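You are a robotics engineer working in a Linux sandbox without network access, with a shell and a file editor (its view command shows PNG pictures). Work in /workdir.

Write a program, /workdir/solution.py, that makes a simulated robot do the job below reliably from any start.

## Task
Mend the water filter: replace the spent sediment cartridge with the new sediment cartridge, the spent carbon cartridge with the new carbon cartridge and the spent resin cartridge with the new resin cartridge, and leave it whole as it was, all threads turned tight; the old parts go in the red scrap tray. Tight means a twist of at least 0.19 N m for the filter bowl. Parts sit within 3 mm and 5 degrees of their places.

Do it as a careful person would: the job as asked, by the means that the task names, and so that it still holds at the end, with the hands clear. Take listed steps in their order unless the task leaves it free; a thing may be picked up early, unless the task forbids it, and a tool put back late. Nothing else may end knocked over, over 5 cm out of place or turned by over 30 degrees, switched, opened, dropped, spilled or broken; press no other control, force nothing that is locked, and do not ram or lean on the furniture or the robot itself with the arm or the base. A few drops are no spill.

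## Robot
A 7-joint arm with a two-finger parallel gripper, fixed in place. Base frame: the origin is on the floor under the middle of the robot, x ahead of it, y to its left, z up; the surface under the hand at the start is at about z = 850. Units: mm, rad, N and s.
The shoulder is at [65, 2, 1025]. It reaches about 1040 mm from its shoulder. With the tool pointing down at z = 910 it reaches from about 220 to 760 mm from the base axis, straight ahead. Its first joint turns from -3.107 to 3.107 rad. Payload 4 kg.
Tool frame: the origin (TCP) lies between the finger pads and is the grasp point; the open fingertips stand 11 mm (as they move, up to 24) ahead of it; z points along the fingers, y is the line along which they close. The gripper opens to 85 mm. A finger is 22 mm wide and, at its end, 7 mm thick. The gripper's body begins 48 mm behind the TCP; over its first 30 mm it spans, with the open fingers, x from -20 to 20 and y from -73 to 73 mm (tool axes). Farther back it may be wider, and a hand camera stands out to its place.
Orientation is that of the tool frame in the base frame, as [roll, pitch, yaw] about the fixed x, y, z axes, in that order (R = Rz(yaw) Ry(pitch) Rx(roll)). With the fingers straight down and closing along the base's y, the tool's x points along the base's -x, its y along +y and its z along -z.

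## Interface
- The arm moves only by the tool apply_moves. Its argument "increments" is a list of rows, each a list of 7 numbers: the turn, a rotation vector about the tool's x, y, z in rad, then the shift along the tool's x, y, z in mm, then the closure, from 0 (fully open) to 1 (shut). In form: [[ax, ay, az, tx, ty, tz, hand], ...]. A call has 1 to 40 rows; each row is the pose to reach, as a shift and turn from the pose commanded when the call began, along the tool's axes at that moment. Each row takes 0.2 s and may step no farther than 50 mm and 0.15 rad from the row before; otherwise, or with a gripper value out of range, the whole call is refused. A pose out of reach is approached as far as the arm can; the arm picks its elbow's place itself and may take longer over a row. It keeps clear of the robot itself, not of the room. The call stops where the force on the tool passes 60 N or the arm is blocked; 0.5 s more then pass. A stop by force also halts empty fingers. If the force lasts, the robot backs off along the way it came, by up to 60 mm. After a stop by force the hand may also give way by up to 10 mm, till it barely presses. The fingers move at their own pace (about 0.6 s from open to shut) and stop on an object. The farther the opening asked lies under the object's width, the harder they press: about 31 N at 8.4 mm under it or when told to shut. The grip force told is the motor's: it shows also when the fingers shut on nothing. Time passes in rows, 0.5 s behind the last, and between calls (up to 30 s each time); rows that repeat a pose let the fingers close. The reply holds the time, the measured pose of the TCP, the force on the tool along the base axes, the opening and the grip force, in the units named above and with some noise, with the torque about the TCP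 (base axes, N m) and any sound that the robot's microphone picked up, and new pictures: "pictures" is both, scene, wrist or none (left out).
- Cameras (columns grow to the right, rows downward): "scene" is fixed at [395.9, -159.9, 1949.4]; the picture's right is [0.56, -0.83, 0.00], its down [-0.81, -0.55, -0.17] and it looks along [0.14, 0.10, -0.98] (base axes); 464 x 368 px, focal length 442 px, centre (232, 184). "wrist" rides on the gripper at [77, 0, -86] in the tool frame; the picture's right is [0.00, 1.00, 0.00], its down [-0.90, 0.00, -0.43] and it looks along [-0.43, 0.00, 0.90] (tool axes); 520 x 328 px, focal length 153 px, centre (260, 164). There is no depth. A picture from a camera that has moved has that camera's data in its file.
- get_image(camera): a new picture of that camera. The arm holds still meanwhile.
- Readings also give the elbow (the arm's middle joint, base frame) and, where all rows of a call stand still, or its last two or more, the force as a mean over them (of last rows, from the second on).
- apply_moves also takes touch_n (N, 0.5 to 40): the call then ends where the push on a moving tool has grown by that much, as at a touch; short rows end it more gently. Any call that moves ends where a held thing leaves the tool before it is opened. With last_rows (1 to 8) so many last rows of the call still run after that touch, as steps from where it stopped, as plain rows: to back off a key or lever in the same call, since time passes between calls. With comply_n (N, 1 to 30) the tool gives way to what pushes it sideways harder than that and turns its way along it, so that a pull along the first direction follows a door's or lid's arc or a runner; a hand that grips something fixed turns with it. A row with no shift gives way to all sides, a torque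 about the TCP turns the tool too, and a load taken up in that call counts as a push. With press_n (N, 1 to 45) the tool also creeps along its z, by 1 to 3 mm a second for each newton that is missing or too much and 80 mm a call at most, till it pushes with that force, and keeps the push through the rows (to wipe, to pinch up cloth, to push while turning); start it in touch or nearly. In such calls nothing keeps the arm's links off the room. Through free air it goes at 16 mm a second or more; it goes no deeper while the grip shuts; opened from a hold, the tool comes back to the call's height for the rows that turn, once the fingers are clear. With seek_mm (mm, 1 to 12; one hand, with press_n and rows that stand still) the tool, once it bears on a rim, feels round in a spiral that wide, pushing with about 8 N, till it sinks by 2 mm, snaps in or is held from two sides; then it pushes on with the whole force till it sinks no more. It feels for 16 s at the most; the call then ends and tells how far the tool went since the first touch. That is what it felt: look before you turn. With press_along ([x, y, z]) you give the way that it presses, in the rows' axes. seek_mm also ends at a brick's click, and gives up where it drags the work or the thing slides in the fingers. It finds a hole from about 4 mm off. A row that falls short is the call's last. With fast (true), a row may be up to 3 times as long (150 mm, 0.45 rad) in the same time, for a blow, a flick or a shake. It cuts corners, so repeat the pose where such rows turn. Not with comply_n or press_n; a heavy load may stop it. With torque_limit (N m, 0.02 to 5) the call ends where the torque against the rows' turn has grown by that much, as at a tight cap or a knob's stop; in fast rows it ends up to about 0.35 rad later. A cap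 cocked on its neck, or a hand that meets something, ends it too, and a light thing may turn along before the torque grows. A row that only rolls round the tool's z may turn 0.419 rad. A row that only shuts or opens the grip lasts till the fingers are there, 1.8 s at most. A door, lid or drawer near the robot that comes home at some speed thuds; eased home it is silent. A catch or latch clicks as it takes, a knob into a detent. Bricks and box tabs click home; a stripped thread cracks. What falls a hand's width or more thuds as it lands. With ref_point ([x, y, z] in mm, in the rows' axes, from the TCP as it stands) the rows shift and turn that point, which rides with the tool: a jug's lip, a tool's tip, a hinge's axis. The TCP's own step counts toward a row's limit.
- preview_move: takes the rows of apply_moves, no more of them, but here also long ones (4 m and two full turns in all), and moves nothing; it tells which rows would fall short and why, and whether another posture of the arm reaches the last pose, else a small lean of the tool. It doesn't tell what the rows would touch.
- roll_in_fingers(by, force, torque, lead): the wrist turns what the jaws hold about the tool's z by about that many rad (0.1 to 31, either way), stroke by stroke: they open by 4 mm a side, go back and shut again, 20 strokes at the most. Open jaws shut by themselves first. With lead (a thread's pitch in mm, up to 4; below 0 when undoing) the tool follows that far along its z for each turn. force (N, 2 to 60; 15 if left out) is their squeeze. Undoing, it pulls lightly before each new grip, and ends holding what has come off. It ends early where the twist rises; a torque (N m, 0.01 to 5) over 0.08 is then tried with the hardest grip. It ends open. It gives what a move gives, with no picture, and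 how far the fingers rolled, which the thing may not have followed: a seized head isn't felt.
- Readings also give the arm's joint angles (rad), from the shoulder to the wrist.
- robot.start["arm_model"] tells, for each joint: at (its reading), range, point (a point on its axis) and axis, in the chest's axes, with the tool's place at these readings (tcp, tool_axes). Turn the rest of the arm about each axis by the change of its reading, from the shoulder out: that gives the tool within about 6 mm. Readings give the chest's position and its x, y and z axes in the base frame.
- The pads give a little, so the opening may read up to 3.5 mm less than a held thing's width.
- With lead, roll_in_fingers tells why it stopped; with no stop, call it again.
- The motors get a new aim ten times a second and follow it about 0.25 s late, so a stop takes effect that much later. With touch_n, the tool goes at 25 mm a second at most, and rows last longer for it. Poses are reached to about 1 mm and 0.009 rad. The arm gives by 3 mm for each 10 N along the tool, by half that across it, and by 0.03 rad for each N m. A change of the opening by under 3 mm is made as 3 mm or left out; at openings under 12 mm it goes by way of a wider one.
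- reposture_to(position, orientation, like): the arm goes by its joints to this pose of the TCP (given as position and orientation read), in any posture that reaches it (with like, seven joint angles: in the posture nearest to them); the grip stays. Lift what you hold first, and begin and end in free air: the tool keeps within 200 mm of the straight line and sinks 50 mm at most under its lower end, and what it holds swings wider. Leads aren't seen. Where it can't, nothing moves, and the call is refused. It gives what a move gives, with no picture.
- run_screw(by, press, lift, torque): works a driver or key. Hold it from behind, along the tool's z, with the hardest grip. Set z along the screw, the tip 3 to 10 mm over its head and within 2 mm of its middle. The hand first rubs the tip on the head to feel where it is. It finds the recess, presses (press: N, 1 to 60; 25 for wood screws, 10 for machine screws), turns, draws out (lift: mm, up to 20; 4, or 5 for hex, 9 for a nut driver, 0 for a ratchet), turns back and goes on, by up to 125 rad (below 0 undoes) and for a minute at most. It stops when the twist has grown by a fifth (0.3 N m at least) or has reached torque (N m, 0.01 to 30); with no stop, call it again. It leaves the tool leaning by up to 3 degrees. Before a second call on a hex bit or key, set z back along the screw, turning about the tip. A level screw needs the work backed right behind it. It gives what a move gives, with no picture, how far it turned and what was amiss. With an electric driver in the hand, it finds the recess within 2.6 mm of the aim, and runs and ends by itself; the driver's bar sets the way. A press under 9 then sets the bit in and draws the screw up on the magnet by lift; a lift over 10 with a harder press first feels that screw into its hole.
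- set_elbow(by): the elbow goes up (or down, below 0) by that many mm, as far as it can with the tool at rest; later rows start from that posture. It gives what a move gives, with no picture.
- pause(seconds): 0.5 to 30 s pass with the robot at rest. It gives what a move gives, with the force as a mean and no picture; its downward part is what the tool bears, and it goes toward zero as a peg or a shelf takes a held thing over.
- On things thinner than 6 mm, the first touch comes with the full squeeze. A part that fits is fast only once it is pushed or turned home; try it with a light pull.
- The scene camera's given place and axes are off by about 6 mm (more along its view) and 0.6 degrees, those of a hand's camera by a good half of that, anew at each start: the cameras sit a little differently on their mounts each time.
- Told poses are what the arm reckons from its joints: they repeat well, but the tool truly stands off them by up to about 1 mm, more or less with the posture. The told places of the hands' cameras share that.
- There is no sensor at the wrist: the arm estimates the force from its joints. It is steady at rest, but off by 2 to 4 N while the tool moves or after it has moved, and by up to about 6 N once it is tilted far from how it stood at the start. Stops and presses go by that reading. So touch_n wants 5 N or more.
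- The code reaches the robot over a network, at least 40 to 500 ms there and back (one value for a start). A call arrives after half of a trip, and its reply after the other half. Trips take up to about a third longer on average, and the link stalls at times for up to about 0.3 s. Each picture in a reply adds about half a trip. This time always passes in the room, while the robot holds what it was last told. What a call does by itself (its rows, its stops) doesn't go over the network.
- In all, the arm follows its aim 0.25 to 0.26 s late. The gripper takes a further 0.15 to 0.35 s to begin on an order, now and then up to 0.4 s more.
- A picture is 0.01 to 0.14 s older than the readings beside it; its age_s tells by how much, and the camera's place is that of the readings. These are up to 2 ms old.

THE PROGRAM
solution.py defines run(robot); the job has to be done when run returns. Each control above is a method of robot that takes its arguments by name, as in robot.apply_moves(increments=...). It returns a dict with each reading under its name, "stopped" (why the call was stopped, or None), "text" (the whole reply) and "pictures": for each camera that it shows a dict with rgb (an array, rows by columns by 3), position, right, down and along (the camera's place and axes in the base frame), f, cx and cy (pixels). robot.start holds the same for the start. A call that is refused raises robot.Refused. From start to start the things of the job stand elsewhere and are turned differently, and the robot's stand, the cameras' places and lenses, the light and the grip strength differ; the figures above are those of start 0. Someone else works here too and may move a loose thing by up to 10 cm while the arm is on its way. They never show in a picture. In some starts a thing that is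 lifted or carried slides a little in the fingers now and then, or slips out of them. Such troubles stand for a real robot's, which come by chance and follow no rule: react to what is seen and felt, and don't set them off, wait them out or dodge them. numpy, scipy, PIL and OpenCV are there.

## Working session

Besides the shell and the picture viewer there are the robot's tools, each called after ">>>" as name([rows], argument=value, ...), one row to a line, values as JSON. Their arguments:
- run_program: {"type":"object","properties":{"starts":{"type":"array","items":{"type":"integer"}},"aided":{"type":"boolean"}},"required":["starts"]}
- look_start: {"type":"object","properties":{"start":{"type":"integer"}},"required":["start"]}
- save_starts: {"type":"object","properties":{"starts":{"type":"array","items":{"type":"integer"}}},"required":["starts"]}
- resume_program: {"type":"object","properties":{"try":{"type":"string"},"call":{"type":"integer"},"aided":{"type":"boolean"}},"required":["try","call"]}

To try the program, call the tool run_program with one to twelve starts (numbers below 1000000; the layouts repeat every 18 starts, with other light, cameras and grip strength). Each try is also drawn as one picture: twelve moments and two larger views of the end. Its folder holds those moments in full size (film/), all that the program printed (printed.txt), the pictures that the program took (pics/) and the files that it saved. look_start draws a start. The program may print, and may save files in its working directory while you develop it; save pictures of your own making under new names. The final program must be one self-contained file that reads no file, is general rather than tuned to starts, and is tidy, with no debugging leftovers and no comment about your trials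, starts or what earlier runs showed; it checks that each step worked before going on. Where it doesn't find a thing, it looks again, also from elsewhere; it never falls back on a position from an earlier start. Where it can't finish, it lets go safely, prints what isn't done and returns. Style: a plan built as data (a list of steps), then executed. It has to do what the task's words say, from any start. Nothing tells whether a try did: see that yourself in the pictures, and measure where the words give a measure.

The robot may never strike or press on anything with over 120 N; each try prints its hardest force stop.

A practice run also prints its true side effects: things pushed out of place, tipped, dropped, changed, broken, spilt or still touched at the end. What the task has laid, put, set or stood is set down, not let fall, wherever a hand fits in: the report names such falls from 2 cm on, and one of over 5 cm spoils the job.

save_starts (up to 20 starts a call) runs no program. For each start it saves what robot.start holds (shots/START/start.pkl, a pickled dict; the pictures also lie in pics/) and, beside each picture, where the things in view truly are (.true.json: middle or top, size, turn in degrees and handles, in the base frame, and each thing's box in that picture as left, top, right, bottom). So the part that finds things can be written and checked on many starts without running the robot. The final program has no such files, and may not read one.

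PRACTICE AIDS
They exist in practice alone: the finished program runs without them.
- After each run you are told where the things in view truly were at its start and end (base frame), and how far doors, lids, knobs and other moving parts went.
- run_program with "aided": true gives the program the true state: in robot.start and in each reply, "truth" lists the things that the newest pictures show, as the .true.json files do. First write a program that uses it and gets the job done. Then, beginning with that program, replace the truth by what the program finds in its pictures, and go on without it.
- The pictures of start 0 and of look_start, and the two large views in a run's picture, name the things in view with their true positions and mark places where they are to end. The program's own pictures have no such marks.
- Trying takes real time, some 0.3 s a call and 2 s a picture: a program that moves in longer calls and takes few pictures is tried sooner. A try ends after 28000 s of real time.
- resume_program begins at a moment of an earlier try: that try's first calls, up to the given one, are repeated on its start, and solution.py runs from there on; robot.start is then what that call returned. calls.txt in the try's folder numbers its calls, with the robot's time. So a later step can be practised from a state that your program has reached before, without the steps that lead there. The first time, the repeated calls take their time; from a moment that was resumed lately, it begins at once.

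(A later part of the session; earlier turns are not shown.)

```bash
cd /workdir && cat src/job.py
```

```text
# ----------------------------------------------------------------------------
# Finding, taking and putting parts
# ----------------------------------------------------------------------------

CARRY_HEIGHT = BENCH + 165      # a carried part's foot passes over the filter at this height


class Workshop:
    """What the robot knows about the bench, and its ways to handle the parts."""

    def __init__(self, robot):
        self.arm = Arm(robot)
        self.eyes = Eyes(robot, self.arm)
        self.bar = Part("steady bar", BAR, 34, 26)
        self.bowls = {k: Part(f"{k} bowl", BOWL, 50, 92) for k in KINDS}
        self.new = {k: Part(f"new {k} cartridge", cartridge(CAP_COLOURS[k], NEW_COLOURS[k]), 37, 84) for k in KINDS}
        self.spent = {k: Part(f"spent {k} cartridge", cartridge(CAP_COLOURS[k], "brown"), 37, 84) for k in KINDS}
        self.parts = [self.bar, *self.bowls.values(), *self.new.values(), *self.spent.values()]
        self.filter = self.tray = None
        self.offsets = {}                       # of each kind's station along the filter
        self.mounted = [-PITCH, 0.0, PITCH]     # the stations whose bowls are screwed on
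        self.held = self.hold = None            # the part in the hand, and its pose in the tool frame
        self.whereabouts = None                 # where a part that is missing should be sought first
        self.bench = OnBench(self)

    # Looking

    def look(self):
        view = self.eyes.look()
        if self.held:
            self.check_hold(view)
            view.cover([self.held.pose.place(self.held.shape.hull(3))])
        return view

    def check_hold(self, view):
        """Measures how the held part sits in the fingers; it may have slid."""
        part, hand = self.held, self.arm.pose
        expected = hand @ self.hold
        spread = [1.5, 0.4, 4, 0.005, 0.03, 0.005]
        fits = [fit(part.shape, expected.shifted(-slide * UP), [view], spread, expected.R, hand.p, reaches=(3, 2, 1.5))
                for slide in (0, 4, 8, 12)]
        best = max(fits, key=lambda f: f.count - 0.5 * norm(f.pose.p - expected.p))
        part.pose = best.pose if best.support > 0.4 and stands(expected) else expected
        self.hold = hand.inverse() @ part.pose
        trace("hold", self, best, expected)

    def go_over(self, p, twist=0.0, height=BENCH + 230):
        """Takes the empty hand to where its camera looks down on p."""
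        heading = self.arm.azimuth(p) + twist
        spot = point(p, height) - 25 * direction(heading)
        spot = self.arm.around(self.arm.azimuth(spot), np.clip(self.arm.radius(spot), 300, 800), height)
        self.arm.set_opening(FULL_OPEN)
        self.arm.travel(Pose(spot, orient(heading)))

    def overlook(self, azimuth):
        """Pictures of the bench in this direction, from high up."""
        self.arm.set_opening(FULL_OPEN)
        self.arm.travel(Pose(self.arm.around(azimuth, 400, BENCH + 330), orient(azimuth, 0.25)))
        return self.eyes.survey()

    def outlooks(self, p):
        """Pictures from one place after another, first toward p."""
        for aside in (0, 0.5, -0.5, 1.0, -1.0):
            yield self.overlook(self.arm.azimuth(p) + aside)

    def clutter(self, but):
        things = [(p.shape, p.pose) for p in self.parts if p.pose and p is not but]
        things += [(FILTER_BULK, self.filter.at_height(BENCH)), (TRAY, self.tray)]
        clutter = Clutter(self.eyes.recent, self.arm.shoulder)
        if but.pose and but is not self.held:
            clutter.leave_out(but.shape, but.pose)
        clutter.add(things)
        return clutter

    def find_tray(self, views):
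        lies = [upright(BENCH * UP, a) for a in np.arange(30) * np.pi / 30]
        for view in views:
            if self.tray:
                found = fit(TRAY, self.tray, [view], [6, 6, 0, 0, 0, 0.06])
                if found.support > 0.5 and found.count > 40:
                    self.tray = found.pose
                    return
            for _, pose in search(TRAY, lies, [view], self.filter.p, 600, step=6, least=0.6)[:1]:
                self.tray = fit(TRAY, pose, [view], [6, 6, 0, 0, 0, 0.06]).pose
                return
        if self.tray is None:
            raise Mishap("the red tray is not to be seen")

    def find_filter_again(self, views):
        """Refits the filter to the pegs and collars of the bowls that are on it."""
        row = Row(BOWL, self.mounted)
        spread = [3, 3, 0.3, 0, 0, 0.03]
        best = fit(row, self.filter, views, spread)
        if best.support < 0.55:
            lies = [upright(SEAT * UP, self.filter.heading + a) for a in np.arange(-0.7, 0.71, 0.04)]
            starts = search(row, lies, views[-1:], self.filter.p, 160, step=3, least=0.03)[:6]
            best = max([best] + [fit(row, pose, views, spread) for _, pose in starts], key=lambda f: f.count)
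        trace("filter", self, best)
        if best.support < 0.5 or best.count < 40:
            raise Mishap("the filter is not to be seen")
        self.move_filter(best.pose.at_height(SEAT))

    def move_filter(self, pose):
        for part in self.parts:
            if part.pose and part is not self.held and self.on_filter(part):
                part.pose = pose @ self.filter.inverse() @ part.pose
        self.filter = pose

    def on_filter(self, part):
        x, y, z = self.filter.inverse().place(part.pose.p)
        return stands(part.pose) and abs(wrap(2 * np.pi * x / PITCH)) < 0.5 and abs(y) < 6 and abs(x) < 90 and z > -6

    def measure(self, part, views, span=20):
        """Refits a part near where it was last seen; returns whether it is there."""
        pose, shape = part.pose, part.shape
        lie = Pose(pose.p[2] * UP, pose.R)
        starts = [pose] + [p for _, p in search(shape, [lie], views[-1:], pose.p, span, step=2, least=0.1)[:2]]
        if not part.round:
            spread = [4, 4, 5, 0.01, 0.02, 0.05]
        elif stands(pose):
            spread = [4, 4, 3, 0, 0, 0]
        else:
            spread = [5, 5, 4, 0.12, 0.12, 0.12]
        best = max((fit(shape, start, views, spread) for start in starts), key=lambda f: f.count)
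        trace("measure", self, part, best)
        if best.support < 0.42 or best.count < 20 * len(views):
            return False
        part.pose = best.pose
        return True

    def candidates(self, part, views, fallen):
        known = [middle_of(p.shape, p.pose) for p in self.parts if p.pose and p is not part and p.round == part.round]
        found = search(part.shape, part.lies(fallen), views, self.arm.shoulder, 920, least=0.22)
        return [pose for _, pose in found
                if all(norm((middle_of(part.shape, pose) - other)[:2]) > 28 for other in known + part.misses)]

    def locate(self, part):
        """Seeks a part whose place is not known, and looks at what it finds from close by."""
        near = self.filter.p if self.whereabouts is None else self.whereabouts
        part.misses = []
        for views in self.outlooks(near):
            for pose in self.candidates(part, views, fallen=True)[:3]:
                if self.inspect(part, pose):
                    return
                part.misses.append(middle_of(part.shape, pose))
        raise Mishap(f"the {part.name} is not to be seen")

    def inspect(self, part, pose):
        """Looks down on a place; returns whether the part is there, and notes how it lies."""
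        self.go_over(middle_of(part.shape, pose))
        views = self.eyes.survey()[:1]
        around = middle_of(part.shape, pose)
        found = search(part.shape, part.lies(True), views, around, 45, step=3, least=0.2)
        trace("inspect", self, part, found)
        for _, part.pose in found[:2]:
            if self.measure(part, views):
                if not stands(part.pose) or part.pose.p[2] > BENCH + 9:
                    self.study_fallen(part, views)
                elif part.shape is not BOWL and part.round and self.bore(part.pose.place(92 * UP), UP, views) < 0.6:
                    part.pose = part.pose.turned([np.pi, 0, 0], middle_of(part.shape, part.pose))
                return True
        part.pose = None
        return False

    def study_fallen(self, part, views):
        """Looks at a fallen part from both ends: for its true height, and for the bore in a cartridge's foot."""
        middle = middle_of(part.shape, part.pose)
        lengthwise = bearing(part.pose.axis if part.round and not stands(part.pose) else part.pose.R[:, 0])
        for heading in (lengthwise, lengthwise + np.pi):
            spot = point(middle + 70 * direction(heading), BENCH + 210)
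            twist = np.clip(wrap(heading - self.arm.azimuth(spot)), -2.3, 2.3)
            if 300 < self.arm.radius(spot) < 800:
                self.arm.travel(Pose(spot, orient(self.arm.azimuth(spot) + twist)))
                views = views + self.eyes.survey()[:1]
        loose = fit(part.shape, part.pose, views, [10, 10, 12, 0.25, 0.25, 0.25], reaches=(8, 6, 5, 3, 2, 1.5))
        if loose.support > 0.4:
            part.pose = loose.pose
        if part.round and part.shape is not BOWL and not stands(part.pose):
            foot = self.bore(part.pose.p, -part.pose.axis, views)
            top = self.bore(part.pose.place(part.shape.height * UP), part.pose.axis, views)
            trace("bore", foot, top)
            if top < foot:
                part.pose = part.pose.turned(np.pi * part.pose.R[:, 0], middle_of(part.shape, part.pose))

    @staticmethod
    def bore(centre, normal, views):
        """How bright the middle of a cartridge's end is against the rest of it: low at the bore."""
        a = unit(np.cross(normal, [0.3, 0.5, 0.8]))
        angles = np.arange(12)[:, None] * np.pi / 6
        ring = np.cos(angles) * a + np.sin(angles) * np.cross(normal, a)
        facing = [(unit(v.camera.p - centre) @ normal, k) for k, v in enumerate(views)
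                  if v.sees(centre + 12 * ring).min() > 0.9]
        cos, best = max(facing, default=(0, 0))
        if cos < 0.2:
            return 0.8
        value, project = views[best].hsv[2], views[best].project
        return float(np.median(sample(value, project(centre + 1.5 * ring)))
                     / np.median(sample(value, project(centre + 12 * ring))))

    # Choosing how to hold a part and where to put it

    def best_pose(self, part, places, hold, twists, clutter):
        """The cheapest of the places, spun to suit the hand, as (cost, pose)."""
        best = (np.inf, None)
        points = hand_points(part.width + 20)
        for place, cost in places:
            for pose in part.spins(place, hold, self.arm.azimuth(place.p), twists):
                hand = pose @ hold.inverse()
                total = cost + 6 * abs(self.arm.wrist_angles(hand)[2])
                if total < best[0] and self.arm.reaches(hand, SPARE if clutter else 4):
                    if hand.place(points)[:, 2].min() > BENCH - 0.5:
                        total += 0.5 * clutter.intrusion(hand.place(points)) if clutter else 0
                        best = min(best, (total, pose), key=lambda b: b[0])
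        return best

    def best_grasp(self, part, pose, goal, clutter):
        """The best way to take a part that lies at `pose` to the goal, as (cost, hold, hand)."""
        best = (np.inf, None, None)
        places = goal.places(part, clutter)
        seated = pose is part.pose and self.on_filter(part)
        for hold, awkward in part.holds(pose):
            if awkward > best[0] or ((seated or goal.fitted) and hold.axis[2] > -np.cos(0.5)):
                continue
            cost, source = self.best_pose(part, [(pose, awkward)], hold, *((OnFilter.twists, None) if seated
                                                                           else (ANY_TWIST, clutter)))
            if cost < best[0]:
                cost += self.best_pose(part, places, hold, goal.twists, None if goal.fitted else clutter)[0]
                if cost < best[0]:
                    best = (cost, hold, source @ hold.inverse())
        return best

    def can_stand_up(self, part, pose, clutter):
        return any(self.best_pose(part, [(pose, 0)], hold, ANY_TWIST, clutter)[0] < 40
                   for hold, _ in part.holds(pose) if abs(hold.axis[2]) > 0.4)

    def choose_grasp(self, part, goal):
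        """Straight to the goal if that can be done; else by way of the bench."""
        clutter = self.clutter(part)
        ways = [(goal, 0)]
        if part.round:
            ways += [(self.bench, 150)] + ([] if stands(part.pose) else [(LaidOnBench(self), 250)])
        best = (np.inf, None, None)
        for way, detour in ways:
            if detour < best[0]:
                cost, _, hand = self.best_grasp(part, part.pose, way, clutter)
                best = min(best, (cost + detour, way, hand), key=lambda b: b[0])
        trace("grasp", self, part, best)
        if best[1] is None:
            raise Mishap(f"the {part.name} is out of reach")
        return best[1:]

    # Handling

    def approach(self, part, hand):
        """Brings the open fingers round a part, checking on the way that it is still there."""
        planned = part.pose

        def aim(lift):
            now, was = middle_of(part.shape, part.pose), middle_of(part.shape, planned)
            along = 0 if part.round and stands(planned) else 2 if part.round else 0
            swing = wrap(bearing(part.pose.R[:, along]) - bearing(planned.R[:, along]))
            target = hand.turned(swing * UP, was).shifted(now - was)
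            return target.at_height(max(target.p[2], min(hand.p[2], BENCH + 28)) + lift)

        top = part.pose.place(part.shape.hull())[:, 2].max()
        above = top + 30 - hand.p[2]
        self.arm.set_opening(FULL_OPEN)
        self.arm.travel(aim(above + 55))
        views = []
        for lift in (above, 0):
            views.append(self.look())
            if not self.measure(part, views):
                self.lose(part)
            self.arm.set_opening(part.width + 18)
            if lift:
                self.arm.move(aim(lift))
        self.arm.move(aim(above), tolerance=0.8)
        if self.arm.feel(aim(0), step=5) and self.arm.pose.p[2] > aim(0).p[2] + 5:
            raise Mishap(f"something is in the way of the {part.name}")
        if stands(part.pose) and not self.measure(part, [self.look()], span=8):
            self.lose(part)

    def lose(self, part):
        self.whereabouts = part.pose.p
        if not self.on_filter(part):
            part.pose = None
        raise Mishap(f"the {part.name} is not where it was")

    def close_on(self, part):
        self.arm.open_to(0)
        if abs(self.arm.opening - part.width) > 4:
            self.arm.open_to(part.width + 18)
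            self.lose(part)
        self.take_hold(part)

    def take_hold(self, part):
        hold = self.arm.pose.inverse() @ part.pose
        self.held, self.hold = part, hold.shifted([0, -hold.place(part.grip_height * UP)[1], 0])
        self.arm.set_opening(0)
        self.arm.load_width = part.width
        self.look()

    def carry(self, pose, how="move", **options):
        """Moves the hand so that the held part comes to a pose."""
        return getattr(self.arm, how)(pose @ self.hold.inverse(), self.hold.p, **options)

    def lift(self, by, step=12.0):
        self.carry((self.arm.pose @ self.hold).shifted(by * UP), step=step)

    def put(self, goal):
        """Sets the held part down at the goal by touch, and lets go."""
        part = self.held
        for _ in range(4):
            clutter = None if goal.fitted else self.clutter(part)
            place = self.best_pose(part, goal.places(part, clutter), self.hold, goal.twists, clutter)[1]
            if place is None:
                break
            floor = CARRY_HEIGHT + (0 if stands(place) and stands(part.pose) else 30)
            self.carry(place.at_height(floor), "travel", floor=floor)
            view = self.look()
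            self.eyes.recent = self.eyes.recent[-5:] + [view]
            place = goal.review(part, place, view)
            trace("place", self, part, place)
            if place and self.lower(part, place, goal):
                return self.release()
        raise Mishap(f"there is no way to put the {part.name} down")

    def lower(self, part, place, goal):
        """Returns whether the held part has come to rest at its place; if not, it is lifted again."""
        def height():
            self.look()
            return part.pose.p[2] - place.p[2]

        clear = goal.guided + 9 if goal.fitted else 22
        self.carry(place.shifted(clear * UP))
        self.look()
        self.carry(place.shifted(clear * UP), tolerance=0.6 if goal.fitted else 2)
        touched = clear > 40 and self.carry(place.shifted(20 * UP), "feel", step=5)
        touched = touched or self.carry(place.shifted(-8 * UP), "feel", step=2.5)
        if height() > 4:
            touched = self.carry(place.shifted(-8 * UP), "feel", step=2.5)
            if height() > 4 and goal.fitted:
                self.arm.press_down(12, seek_mm=5)
                self.carry((self.arm.pose @ self.hold).at_height(place.p[2] - 8), "feel", step=2.5)
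        trace("lower", self, part, place, touched)
        if touched and height() < (4 if goal.fitted else 8):
            if goal.fitted:
                self.arm.press_down(goal.push)
            return True
        self.lift(clear + 10 - height())
        return False

    def release(self):
        """Opens, rises, and looks at how the part has stayed."""
        part, self.held = self.held, None
        part.pose = self.arm.pose @ self.hold
        if stands(part.pose):
            part.pose = upright(part.pose.p, part.pose.heading)
        self.arm.open_to(part.width + 14)
        top = part.pose.place(part.shape.hull())[:, 2].max()
        self.arm.move(self.arm.pose.at_height(top + 45), step=15)
        self.arm.set_opening(FULL_OPEN)
        self.arm.move(self.arm.pose.shifted(25 * UP))
        if not self.measure(part, [self.look()]):
            self.whereabouts, part.pose = part.pose.p, None

    def bring(self, part, goal):
        """Gets a part to its goal from wherever it is, if need be in stages."""
        for _ in range(5):
            way = goal
            if self.held is not part:
                if part.pose is None:
                    self.locate(part)
                if goal.holds(part):
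                    return
                way, hand = self.choose_grasp(part, goal)
                self.approach(part, hand)
                self.close_on(part)
                self.lift(20)
            self.put(way)
        if not (part.pose and goal.holds(part)):
            raise Mishap(f"the {part.name} does not stay where it is put")

    def recover(self, mishap):
        """Makes ready to try again."""
        if isinstance(mishap, Dropped):
            self.whereabouts = self.arm.pose.p
            self.held.pose, self.held = None, None
        self.arm.move(self.arm.pose.at_height(max(self.arm.pose.p[2], BENCH + 210)))


# ----------------------------------------------------------------------------
# The steps of the job
# ----------------------------------------------------------------------------

class Job(Workshop):
    def station(self, kind):
        return OnFilter(self, self.offsets[kind], SEAT, guided=18, push=15)

    def find_things(self):
        """Finds the filter by its bar, and the red tray."""
        azimuth = self.arm.azimuth(self.arm.pose.p)
        self.arm.settle_posture(Pose(self.arm.around(azimuth, 380, BENCH + 330), orient(azimuth)))
        lies = [upright(BAR_SEAT * UP, a) for a in np.arange(45) * np.pi / 45]
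        for views in self.outlooks(self.arm.pose.p):
            found = search(BAR, lies, views, self.arm.shoulder, 900, least=0.62)
            if found:
                self.filter = found[0][1].at_height(SEAT)
                return self.find_tray(self.overlook(self.arm.azimuth(self.filter.p)))
        raise Mishap("the filter is not to be seen")

    def calibrate(self):
        """Views of the bar from all round tell where it is and how the cameras sit on their mounts."""
        far, scene = self.overlook(self.arm.azimuth(self.filter.p))
        lies = [upright(BAR_SEAT * UP, self.filter.heading + a) for a in np.arange(-0.8, 0.81, 0.05)]
        found = search(BAR, lies, [far], self.filter.p, 160, least=0.5)
        if not found:
            raise Mishap("the steady bar is not to be seen")
        bar = fit(BAR, found[0][1], [far], [8, 8, 0, 0, 0, 0.05]).pose
        azimuth, views = self.arm.azimuth(bar.p), [far]
        for twist, aside in ((1.5, 0), (0, 45), (0, -45), (-1.5, 0)):
            spot = point(bar.p + aside * direction(azimuth + np.pi / 2), BENCH + 205)
            self.arm.travel(Pose(spot, orient(azimuth + twist)))
            views.append(self.eyes.look())
        found = fit(BAR, bar, views, [8, 8, 0.5, 0, 0, 0.05], mount_spread=[3, 3, 6, 0.006, 0.006, 0.006],
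                    reaches=(10, 8, 6, 4, 3, 2, 1.5, 1.5))
        trace("calibrate", self, found)
        if found.support < 0.65:
            raise Mishap("the views of the steady bar do not agree")
        self.eyes.mount["wrist"] = found.mount
        self.bar.pose, self.filter = found.pose, found.pose.at_height(SEAT)
        self.eyes.mount["scene"] = self.scene_mount(scene)
        self.eyes.recent = [far, scene]
        for part in self.new.values():
            part.pose = next(iter(self.candidates(part, [far, scene], fallen=False)), None)

    def scene_mount(self, view):
        """The shift of the scene camera that puts the bar where the wrist camera found it."""
        lie = Pose(BAR_SEAT * UP, self.bar.pose.R)
        for _, pose in search(BAR, [lie], [view], self.bar.pose.p, 40, step=2, least=0.5)[:1]:
            off = self.bar.pose.p - fit(BAR, pose, [view], [4, 4, 0, 0, 0, 0.02]).pose.p
            mount = np.concatenate([view.camera.R.T @ (view.camera.p + off - view.told.p), np.zeros(3)])
            view.remount(mount)
            return mount
        return self.eyes.mount["scene"]

    def take_bar_off(self):
        self.bring(self.bar, self.bench)

    def tell_stations_apart(self):
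        """The caps of the spent cartridges show their colours through the bowls."""
        self.go_over(self.filter.p)
        view = self.look()
        self.find_filter_again([view])
        ring = 14 * direction(np.arange(24) * np.pi / 12) + 92 * UP
        offsets = np.array(self.mounted)
        r, g, b = np.array([np.median(sample(view.rgb, view.project(self.filter.place(ring + [x, 0, 0]))), axis=0)
                            for x in offsets]).T
        picks = {"sediment": np.argmax(b / r), "carbon": np.argmax(g * g / (r * b)), "resin": np.argmax(r / g)}
        trace("stations", r, g, b, picks)
        if len(set(picks.values())) < 3:
            raise Mishap("the cartridges' colours are unclear")
        for kind, k in picks.items():
            self.offsets[kind] = offsets[k]
            self.bowls[kind].pose = self.spent[kind].pose = self.station(kind).pose()

    def grip_bowl_upright(self, kind):
        """Puts the fingers round a bowl on its neck, with the tool on the thread's axis."""
        bowl = self.bowls[kind]
        self.approach(bowl, Pose(bowl.pose.place(bowl.grip_height * UP), orient(self.arm.azimuth(bowl.pose.p))))
        self.arm.move(Pose(bowl.pose.place(bowl.grip_height * UP), orient(self.arm.azimuth(bowl.pose.p))),
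                      tolerance=0.6)
        self.arm.open_to(0)

    def unscrew(self, kind):
        bowl, station = self.bowls[kind], self.station(kind)
        self.overlook(self.arm.azimuth(self.filter.p))
        self.go_over(station.pose().p)
        self.find_filter_again([self.look()])
        self.grip_bowl_upright(kind)
        hold = self.arm.pose.inverse() @ bowl.pose
        for _ in range(3):
            stopped, _ = self.arm.roll(by=-24, force=30, lead=-THREAD_LEAD, torque=1.5)
            if "come off" in stopped:
                break
        else:
            raise Mishap(f"the {bowl.name} does not come off")
        self.mounted.remove(self.offsets[kind])
        bowl.pose = self.arm.pose @ hold
        self.take_hold(bowl)
        self.lift(6)
        centred = station.pose().at_height(bowl.pose.p[2] + 6)
        spun = bowl.spins(centred, self.hold, self.arm.azimuth(centred.p), station.twists)[0]
        self.carry(upright(centred.p, (self.arm.pose @ self.hold).heading), step=5)
        self.carry(spun, "travel", floor=centred.p[2])
        self.arm.raise_elbow()
        self.carry(spun.at_height(CARRY_HEIGHT), step=12)

    def take_bowl_off(self, kind):
        if self.offsets[kind] in self.mounted:
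            self.unscrew(kind)
        self.bring(self.bowls[kind], self.bench)

    def scrap_spent(self, kind):
        if not self.held:
            self.find_tray(self.overlook(self.arm.azimuth(self.filter.p)))
        self.bring(self.spent[kind], InTray(self))

    def seat_new(self, kind):
        part = self.new[kind]
        if not self.held and part.pose and not self.on_filter(part):
            self.whereabouts = part.pose.p
            self.inspect(part, part.pose)
        self.bring(part, self.station(kind))

    def put_bowl_on(self, kind):
        bowl = self.bowls[kind]
        self.bring(bowl, OnFilter(self, self.offsets[kind], SEAT + THREAD_RUN, guided=86, push=6))

    def tighten_bowl(self, kind):
        bowl = self.bowls[kind]
        self.grip_bowl_upright(kind)
        for _ in range(3):
            stopped, _ = self.arm.roll(by=24, force=30, lead=THREAD_LEAD, torque=TIGHT)
            if stopped:
                break
        self.arm.move(self.arm.pose.shifted(55 * UP), step=12)
        self.go_over(bowl.pose.p, height=BENCH + 190)
        self.arm.raise_elbow()
        bowl.pose = self.station(kind).pose()
        if not self.measure(bowl, [self.look()]) or "torque asked for" not in stopped or bowl.pose.p[2] > SEAT + 2.5:
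            raise Mishap(f"the {bowl.name} is not tight")
        self.mounted.append(self.offsets[kind])

    def put_bar_on(self):
        if not self.held:
            self.overlook(self.arm.azimuth(self.filter.p))
        self.bring(self.bar, OnFilter(self, 0.0, BAR_SEAT, guided=13, push=6))

    def withdraw(self):
        self.overlook(self.arm.azimuth(self.filter.p))

    def let_go_safely(self):
        if self.held:
            self.put(self.bench if stands(self.held.pose) else LaidOnBench(self))
        self.arm.move(self.arm.pose.at_height(max(self.arm.pose.p[2], BENCH + 260)))
        self.arm.open_to(FULL_OPEN)


# ----------------------------------------------------------------------------
# The plan
# ----------------------------------------------------------------------------

@dataclass(frozen=True)
class Step:
    title: str
    action: object
    arguments: tuple = ()
    tries: int = 6


def build_plan():
    plan = [Step("find the filter and the scrap tray", Job.find_things),
            Step("calibrate the cameras", Job.calibrate),
            Step("take the steady bar off", Job.take_bar_off),
            Step("tell the stations apart", Job.tell_stations_apart)]
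    for kind in KINDS:
        plan += [Step(f"unscrew the {kind} bowl and stand it aside", Job.take_bowl_off, (kind,)),
                 Step(f"put the spent {kind} cartridge in the scrap tray", Job.scrap_spent, (kind,)),
                 Step(f"seat the new {kind} cartridge", Job.seat_new, (kind,)),
                 Step(f"put the {kind} bowl back", Job.put_bowl_on, (kind,)),
                 Step(f"screw the {kind} bowl tight", Job.tighten_bowl, (kind,))]
    return plan + [Step("put the steady bar back", Job.put_bar_on),
                   Step("take the hand clear", Job.withdraw)]


def execute(job, step, robot):
    """Does a step, trying again after a mishap; returns whether it worked."""
    mishap = None
    for _ in range(step.tries):
        try:
            trace("step", job, step)
            if mishap:
                job.recover(mishap)
            step.action(job, *step.arguments)
            return True
        except (Mishap, robot.Refused) as error:
            mishap = error
            print(f"{step.title}: {error}")
    return False


def run(robot):
    job, plan = Job(robot), build_plan()
    for done, step in enumerate(plan):
        if not execute(job, step, robot):
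            execute(job, Step("let go safely", Job.let_go_safely, tries=3), robot)
            print("Not done: " + "; ".join(later.title for later in plan[done:]))
            return
    print("The filter is mended.")
```

```bash
cd /workdir && cat src/trace.py build.py && cut -c1-200 runs/010_start0/log.txt | head -120
```

```text
_LOG=open('log.txt','w'); _T={}; _N=[0]
def _f(v,n=1): return '['+' '.join('%.*f'%(n,x) for x in np.ravel(v))+']'
def _P(p): return 'None' if p is None else _f(p.p)+(' h%.1f'%np.degrees(p.heading) if p.axis[2]>.9999 else ' ax'+_f(p.axis,3))
def _err(name,shape,pose):
    name='filter bowl' if 'bowl' in name else name
    ts=[t for t in _T.get('truth',[]) if t['name']==name and 'centre' in t]
    if not ts: return ''
    m=pose.place(shape.height/2*UP); t=min(ts,key=lambda t:norm(m-t['centre']))
    return ' ERR'+_f(m-t['centre'])+' tilt%s'%t['tilt']
def trace(what,*a):
    w=lambda *s: (print('%6.1f'%_T.get('clock',0),what,*s,file=_LOG),_LOG.flush())
    if what=='arm':
        arm=a[0]; r=arm.reply; _T['clock']=r['clock']
        if r is _T.get('last'): return
        _T['last']=r; _N[0]+=1
        heard=[l for l in r['text'].split('\n') if 'heard' in l or 'sound' in l or 'since the first' in l or 'short' in l]
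        if not r.get('pictures'): w('#%d'%(_N[0]-1),_f(arm.pose.p),'z'+_f(arm.pose.axis,2),'o%.1f'%arm.opening,'F'+_f(r['contact_force'],0),'q'+_f(arm.joints,2),(r['stopped'] or '')[:110],r.get('fingers rolled',''),*[h[:200] for h in heard])
    elif what=='view':
        if a[2].get('truth'): _T['truth']=a[2]['truth']
        _N[0]+=1; _T['pic']=_T.get('pic',0)+1; w('#%d'%(_N[0]-1),a[1],'pic',_T['pic'])
    elif what=='step': w('=====',a[1].title)
    elif what=='hold':
        j,b,e=a; w(j.held.name,'%.2f %d'%(b.support,b.count),'chg',_f(j.held.pose.p-e.p),'hold',_P(j.hold),_err(j.held.name,j.held.shape,j.held.pose))
    elif what=='filter': w('%.2f %d'%(a[1].support,a[1].count),_P(a[1].pose),'chg',_f(a[1].pose.p-a[0].filter.p),[_f(a[1].pose.p[:2]-t['centre'][:2]) for t in _T.get('truth',[]) if t['name']=='water filter base'])
    elif what=='measure': w(a[1].name,'%.2f %d'%(a[2].support,a[2].count),_P(a[2].pose),_err(a[1].name,a[1].shape,a[2].pose))
    elif what=='inspect': w(a[1].name,[('%.2f'%s,_P(p)) for s,p in a[2][:3]])
    elif what=='grasp': w(a[1].name,'%.0f'%a[2][0],type(a[2][1]).__name__,_P(a[2][2]),None if a[2][2] is None else _f(a[0].arm.wrist_angles(a[2][2]),2))
    elif what=='place': w(a[1].name,_P(a[2]))
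    elif what=='lower': w(a[1].name,_f(a[1].pose.p-a[2].p),a[3])
    elif what=='calibrate': w('%.2f %d'%(a[1].support,a[1].count),_P(a[1].pose),'MOUNT',_f(a[1].mount,4),_err('steady bar',BAR,a[1].pose))
    else: w(*a)

_run=run
def run(robot):
    import traceback
    try: _run(robot)
    except Exception:
        print(traceback.format_exc()[-700:].replace('~','').replace('^',''))
import sys,re
final='final' in sys.argv
names=['head0','geom','view','shapes','motion','eyes','parts','goals','job']
src='\n\n\n'.join(open(f'src/{n}.py').read().strip('\n') for n in names)+'\n'
if final:
    src=re.sub(r'^ *trace\(.*\)\n','',src,flags=re.M).replace('import pickle\n','')
else:
    src+='\n\n'+open('src/trace.py').read()
    for extra in sys.argv[1:]: src+='\n\n'+open(f'src/{extra}.py').read()
open('solution.py','w').write(src); compile(src,'solution.py','exec'); print(len(src.split('\n')),'lines')
   0.0 step ===== find the filter and the scrap tray
   7.7 arm #1 [438.0 37.2 1179.8] z[0.00 -0.00 -1.00] o85.0 F[0 1 0] q[0.07 0.17 -0.03 1.25 0.01 1.73 -0.00]  
   9.3 arm #2 [458.0 39.4 1180.4] z[0.25 0.03 -0.97] o85.0 F[1 -0 -1] q[0.06 0.03 -0.03 1.43 -0.00 1.43 0.01]  
   9.3 view #3 wrist pic 1
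   9.3 view #4 scene pic 2
  12.3 arm #5 [458.2 -36.7 1180.2] z[0.25 -0.03 -0.97] o85.0 F[-0 1 -1] q[-0.04 0.02 0.06 1.44 0.00 1.43 0.01]  
  12.3 view #6 wrist pic 3
  12.3 view #7 scene pic 4
  12.3 step ===== calibrate the cameras
  14.0 arm #8 [458.6 -36.9 1179.1] z[0.24 -0.02 -0.97] o85.0 F[-0 -0 -1] q[-0.04 0.03 0.06 1.44 -0.01 1.43 0.01]  
  14.0 view #9 wrist pic 5
  14.0 view #10 scene pic 6
  17.8 arm #11 [582.7 -47.5 1055.6] z[-0.00 0.00 -1.00] o85.0 F[-1 0 -1] q[-0.15 0.53 -0.11 1.12 0.05 1.50 1.46]  
  17.8 view #12 wrist pic 7
  21.4 arm #13 [586.9 -2.3 1055.1] z[0.00 0.00 -1.00] o85.0 F[-1 -1 -1] q[0.10 0.53 0.20 1.12 -0.10 1.50 -0.01]  
  21.4 view #14 wrist pic 8
  23.3 arm #15 [579.3 -92.0 1054.9] z[0.00 0.00 -1.00] o85.0 F[-1 1 -1] q[-0.07 0.53 0.21 1.12 -0.11 1.50 0.16]  
  23.3 view #16 wrist pic 9
  27.0 arm #17 [581.9 -47.2 1054.7] z[-0.00 0.00 -1.00] o85.0 F[0 0 -1] q[0.18 0.55 0.52 1.13 -0.27 1.52 -1.30]  
  27.0 view #18 wrist pic 10
  27.0 calibrate 0.89 779 [585.1 -44.7 987.0] h90.0 MOUNT [-1.7889 -1.5688 -2.4131 -0.0015 -0.0037 -0.0004]  ERR[0.1 -0.7 0.0] tilt0
  27.0 step ===== take the steady bar off
  27.0 grasp steady bar 63 OnBench [585.1 -44.7 1013.0] ax[0.000 0.000 -1.000] [0.00 1.37 1.66]
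  31.5 arm #19 [584.5 -45.5 1075.0] z[0.00 -0.01 -1.00] o85.0 F[-1 0 -0] q[-0.04 0.53 0.10 1.06 -0.04 1.56 0.43]  
  34.5 arm #20 [584.9 -45.1 1088.1] z[0.00 -0.00 -1.00] o85.0 F[-1 0 -1] q[-0.18 0.54 -0.18 1.00 0.09 1.60 1.59]  
  34.5 view #21 wrist pic 11
  34.5 measure steady bar 0.94 168 [585.4 -44.8 986.6] h90.0  ERR[0.4 -0.8 -0.4] tilt0
  36.0 arm #22 [585.6 -44.5 1033.0] z[-0.00 -0.00 -1.00] o52.3 F[-0 0 -1] q[-0.19 0.55 -0.18 1.16 0.10 1.44 1.59]  
  36.0 view #23 wrist pic 12
  36.0 measure steady bar 0.95 328 [585.2 -44.7 986.7] h90.0  ERR[0.3 -0.7 -0.3] tilt0
  37.1 arm #24 [585.7 -44.3 1033.0] z[-0.00 0.00 -1.00] o52.3 F[0 -0 -1] q[-0.18 0.55 -0.18 1.16 0.10 1.44 1.58]  
  38.0 arm #25 [584.7 -45.3 1031.9] z[-0.00 0.00 -1.00] o52.3 F[-0 -0 -0] q[-0.19 0.55 -0.18 1.17 0.10 1.44 1.59]  
  39.0 arm #26 [585.3 -44.5 1033.0] z[0.00 0.01 -1.00] o52.3 F[-1 0 -1] q[-0.19 0.55 -0.19 1.17 0.09 1.43 1.59]  
  40.6 arm #27 [585.5 -44.4 1011.7] z[-0.01 0.00 -1.00] o52.3 F[-1 2 -1] q[-0.19 0.56 -0.18 1.21 0.10 1.38 1.58]  
  40.6 view #28 wrist pic 13
  40.6 measure steady bar 0.93 123 [585.3 -44.8 987.1] h90.0  ERR[0.3 -0.7 0.1] tilt0
  42.5 arm #29 [585.4 -44.5 1012.1] z[-0.00 0.00 -1.00] o33.9 F[-1 1 -1] q[-0.19 0.56 -0.18 1.21 0.10 1.38 1.58]  
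  42.5 view #30 wrist pic 14
  42.5 hold steady bar 0.98 86 chg [-0.1 0.1 -0.4] hold [-0.1 -0.0 25.4] ax[-0.006 -0.003 -1.000]  ERR[0.3 -0.7 -0.3] tilt0
  43.8 arm #31 [585.3 -44.6 1032.3] z[-0.00 0.00 -1.00] o33.9 F[-0 1 -2] q[-0.19 0.55 -0.18 1.16 0.10 1.44 1.58]  
  46.9 arm #32 [467.9 179.8 1039.7] z[-0.00 -0.01 -1.00] o33.9 F[0 -0 -1] q[0.25 0.36 -0.24 1.45 0.09 1.35 1.07]  
  46.9 view #33 wrist pic 15
  46.9 hold steady bar 0.89 87 chg [-0.1 0.3 -2.7] hold [0.2 -0.1 28.1] ax[0.015 -0.002 -1.000]  ERR[0.7 -0.0 -0.4] tilt0
  46.9 place steady bar [468.0 179.9 850.0] h90.0
  49.0 arm #34 [468.3 179.4 900.0] z[0.00 0.01 -1.00] o33.9 F[-1 1 -2] q[0.24 0.49 -0.23 1.74 0.12 0.92 1.04]  
  49.0 view #35 wrist pic 16
  49.0 hold steady bar 0.96 92 chg [-0.1 -0.2 0.1] hold [0.0 -0.2 28.0] ax[0.000 -0.002 -1.000]  ERR[0.2 -0.3 -0.0] tilt1
  50.1 arm #36 [468.5 179.7 899.8] z[-0.00 0.01 -1.00] o33.9 F[-0 1 -2] q[0.25 0.50 -0.23 1.73 0.13 0.93 1.04]  
  53.1 arm #37 [468.4 179.9 877.9] z[-0.00 0.00 -1.00] o33.9 F[-0 1 -0] q[0.26 0.53 -0.22 1.75 0.14 0.87 1.02] stopped in row 12: the force on the tool changed by as much as was asked; the commanded p
  53.1 view #38 wrist pic 17
  53.1 hold steady bar 0.97 88 chg [0.3 -0.1 -0.3] hold [-0.1 0.1 28.3] ax[-0.002 -0.003 -1.000]  ERR[0.5 -0.2 -0.4] tilt0
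  53.1 lower steady bar [0.5 -0.1 -0.4] True
  53.1 view #39 wrist pic 18
  53.1 hold steady bar 0.97 87 chg [0.1 0.0 -0.1] hold [-0.1 0.2 28.4] ax[-0.003 -0.003 -1.000]  ERR[0.6 -0.2 -0.5] tilt0
  54.5 arm #40 [468.4 179.9 877.9] z[-0.00 0.00 -1.00] o48.4 F[-0 1 -0] q[0.26 0.53 -0.22 1.75 0.14 0.87 1.02]  
  55.9 arm #41 [468.6 180.1 910.6] z[0.00 -0.00 -1.00] o48.4 F[-2 1 -3] q[0.25 0.48 -0.23 1.71 0.13 0.97 1.03]  
  57.4 arm #42 [468.8 180.9 935.6] z[-0.00 -0.00 -1.00] o85.0 F[-1 -0 -1] q[0.25 0.46 -0.24 1.66 0.12 1.05 1.05]  
  57.4 view #43 wrist pic 19
  57.4 measure steady bar 0.99 177 [468.5 179.5 849.5] h89.9  ERR[0.5 -0.5 -0.5] tilt0
  57.4 step ===== tell the stations apart
  61.7 arm #44 [560.0 -43.3 1080.1] z[0.00 0.00 -1.00] o85.0 F[0 0 -1] q[0.00 0.46 0.16 1.15 -0.07 1.53 0.06]  
  61.7 view #45 wrist pic 20
  61.7 filter 0.96 230 [585.3 -44.7 885.9] h90.0 chg [0.1 0.0 -0.1] ['[0.3 -0.7]']
  61.7 stations [135.57617  80.2796   78.00987] [108.133224 114.81137   95.74271 ] [ 97.08629  89.29188 127.93042] {'sediment': np.int64(2), 'carbon': np.int64(1), 'resin': np.int64(0)}
  61.7 step ===== unscrew the sediment bowl and stand it aside
  63.8 arm #46 [457.8 -33.7 1179.9] z[0.25 -0.03 -0.97] o85.0 F[0 -0 -1] q[0.05 0.02 0.14 1.44 0.00 1.43 0.00]  
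  63.8 view #47 wrist pic 21
  63.8 view #48 scene pic 22
  65.9 arm #49 [560.6 36.0 1080.0] z[-0.00 0.01 -1.00] o85.0 F[0 1 -1] q[0.11 0.46 0.09 1.15 -0.04 1.53 0.03]  
  65.9 view #50 wrist pic 23
  65.9 filter 0.94 208 [585.4 -44.7 885.9] h90.0 chg [0.2 0.0 -0.1] ['[0.4 -0.7]']
  67.4 arm #51 [585.2 37.7 1084.2] z[-0.00 -0.01 -1.00] o85.0 F[-1 1 -2] q[0.12 0.53 0.09 1.03 -0.04 1.59 0.03]  
  67.4 view #52 wrist pic 24
  67.4 measure sediment bowl 0.96 80 [585.0 37.2 885.1] h90.0  ERR[0.0 -0.8 -1.4] tilt0
  68.9 arm #53 [585.7 37.2 1028.3] z[0.00 -0.00 -1.00] o68.2 F[-1 1 0] q[0.12 0.54 0.08 1.19 -0.04 1.41 0.03]  
  68.9 view #54 wrist pic 25
  68.9 measure sediment bowl 0.96 159 [584.7 37.2 884.3] h90.0  ERR[-0.3 -0.8 -2.2] tilt0
  70.0 arm #55 [584.3 37.3 1027.3] z[-0.00 0.01 -1.00] o68.2 F[-1 1 -1] q[0.11 0.54 0.08 1.19 -0.05 1.42 0.04]  
  70.9 arm #56 [584.3 37.3 1027.3] z[0.00 -0.00 -1.00] o68.2 F[-1 0 -1] q[0.12 0.53 0.08 1.20 -0.04 1.41 0.03]  
  73.7 arm #57 [584.2 36.7 976.1] z[-0.00 -0.01 -1.00] o68.2 F[-0 2 0] q[0.12 0.57 0.08 1.31 -0.04 1.27 0.03]  
  73.7 view #58 wrist pic 26
  73.7 measure sediment bowl 0.95 79 [585.4 37.1 884.7] h90.0  ERR[0.4 -0.9 -1.8] tilt0
  74.8 arm #59 [585.9 37.3 977.2] z[0.00 0.00 -1.00] o68.2 F[-0 2 -1] q[0.11 0.56 0.08 1.31 -0.04 1.27 0.04]  
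  75.7 arm #60 [585.7 37.3 976.2] z[0.00 0.00 -1.00] o68.2 F[-0 1 -1] q[0.11 0.56 0.08 1.31 -0.04 1.26 0.04]  
  76.7 arm #61 [585.2 36.6 977.1] z[-0.01 0.00 -1.00] o68.2 F[-0 1 -1] q[0.11 0.57 0.08 1.29 -0.05 1.28 0.04]  
  78.5 arm #62 [585.1 37.1 977.5] z[-0.01 0.00 -1.00] o49.9 F[-2 2 2] q[0.11 0.57 0.08 1.29 -0.05 1.29 0.04]  
 140.4 arm #63 [585.3 37.6 983.5] z[0.01 -0.01 -1.00] o74.1 F[0 1 -2] q[-0.32 0.68 -0.76 1.28 0.47 1.36 2.97]  -12.741
 177.3 arm #64 [585.4 38.9 991.6] z[0.01 -0.00 -1.00] o49.9 F[-1 1 -2] q[-0.33 0.67 -0.77 1.26 0.46 1.38 2.97] it has come off its thread and is still held -6.283
 177.3 view #65 wrist pic 27
 177.3 hold sediment bowl 0.83 68 chg [0.9 -2.4 -0.7] hold [0.9 -2.0 93.4] ax[-0.008 0.025 -1.000]  ERR[0.3 -0.9 -1.3] tilt1
 178.4 arm #66 [584.3 39.2 997.7] z[0.01 -0.00 -1.00] o49.9 F[-0 0 -2] q[-0.33 0.67 -0.78 1.25 0.46 1.40 2.97]  
 179.4 arm #67 [586.5 37.2 997.6] z[-0.00 0.03 -1.00] o49.9 F[-2 0 -2] q[-0.35 0.68 -0.79 1.23 0.44 1.40 3.00]  
 183.2 arm #68 [584.9 37.0 997.8] z[0.03 -0.01 -1.00] o50.3 F[-0 0 -1] q[-0.11 0.55 -0.33 1.29 0.19 1.29 1.27]  
 186.7 arm #69 [585.2 37.9 996.7] z[-0.02 -0.02 -1.00] o49.9 F[0 2 -5] q[0.15 0.57 0.12 1.24 -0.05 1.36 -0.45]  
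 189.3 arm #70 [585.8 38.0 996.3] z[-0.02 0.01 -1.00] o49.9 F[0 2 -9] q[0.26 0.58 0.35 1.24 -0.20 1.38 -1.35]  
 192.9 arm #71 [585.8 37.1 1110.6] z[-0.04 -0.00 -1.00] o49.1 F[-1 1 -21] q[0.23 0.57 0.36 0.88 -0.19 1.75 -1.38]  
 193.8 arm #72 [585.7 37.3 1108.9] z[-0.03 0.00 -1.00] o49.1 F[-1 1 -21] q[0.23 0.56 0.36 0.91 -0.19 1.72 -1.38]  
 198.4 arm #73 [431.4 -298.6 1105.8] z[-0.02 -0.01 -1.00] o49.1 F[-0 0 -20] q[-0.50 0.40 0.27 1.17 -0.08 1.59 0.17]  
 199.4 arm #74 [432.6 -300.3 1107.5] z[-0.02 -0.01 -1.00] o49.1 F[-1 0 -22] q[-0.50 0.41 0.27 1.15 -0.09 1.60 0.17]  
 199.4 view #75 wrist pic 28
 199.4 hold sediment bowl 0.13 11 chg [0.0 0.0 0.0] hold [0.9 -2.0 93.4] ax[-0.008 0.025 -1.000]  ERR[17.5 -12.4 7.5] tilt40
 199.4 place sediment bowl None
 202.7 arm #76 [329.8 -221.2 1109.1] z[-0.02 -0.02 -1.00] o49.1 F[-0 -0 -23] q[-0.43 0.08 0.26 1.57 0.00 1.49 0.10]  
 202.7 view #77 wrist pic 29
 202.7 hold sediment bowl 0.07 6 chg [0.0 0.0 0.0] hold [0.9 -2.0 93.4] ax[-0.008 0.025 -1.000]  ERR[16.9 -11.6 8.2] tilt39
 202.7 place sediment bowl None
 206.8 arm #78 [473.4 12.1 1107.1] z[-0.01 -0.03 -1.00] o49.1 F[-0 1 -22] q[-0.00 0.25 -0.07 1.38 0.05 1.53 0.06]  
 206.8 view #79 wrist pic 30
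 206.8 hold sediment bowl 0.11 9 chg [0.0 0.0 0.0] hold [0.9 -2.0 93.4] ax[-0.008 0.025 -1.000]  ERR[20.5 2.6 7.2] tilt40
 206.8 place sediment bowl None
 210.1 arm #80 [690.8 94.2 1102.5] z[0.10 -0.01 -1.00] o49.1 F[-2 -0 -19] q[0.14 0.84 -0.07 0.40 0.08 1.81 0.08]  
 211.0 arm #81 [691.2 94.3 1101.9] z[0.11 -0.01 -0.99] o49.1 F[-2 -0 -17] q[0.14 0.82 -0.07 0.44 0.08 1.78 0.08]  
 212.0 arm #82 [692.0 94.8 1101.9] z[0.11 -0.01 -0.99] o49.1 F[-2 0 -17] q[0.15 0.82 -0.07 0.43 0.08 1.78 0.08]  
 212.0 step ===== unscrew the sediment bowl and stand it aside
 212.9 arm #83 [692.0 94.8 1101.9] z[0.11 -0.01 -0.99] o49.1 F[-2 1 -17] q[0.15 0.82 -0.07 0.43 0.08 1.78 0.08]  
 214.6 arm #84 [691.5 95.1 1101.4] z[0.11 -0.01 -0.99] o49.1 F[-0 0 -18] q[0.15 0.81 -0.07 0.46 0.08 1.76 0.07]  
 216.1 arm #85 [691.5 94.6 1101.5] z[0.11 -0.01 -0.99] o49.1 F[-2 0 -14] q[0.14 0.82 -0.07 0.44 0.08 1.78 0.08] stopped in row 2: the arm was blocked; the commanded pose is now the measured one 
 216.1 step ===== unscrew the sediment bowl and stand it aside
 217.0 arm #86 [691.5 94.5 1101.5] z[0.11 -0.01 -0.99] o49.1 F[-2 1 -15] q[0.14 0.82 -0.07 0.44 0.08 1.78 0.08]  
 218.7 arm #87 [691.1 94.9 1101.2] z[0.10 -0.01 -0.99] o49.1 F[-2 -1 -18] q[0.14 0.82 -0.07 0.43 0.08 1.78 0.08]  
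```

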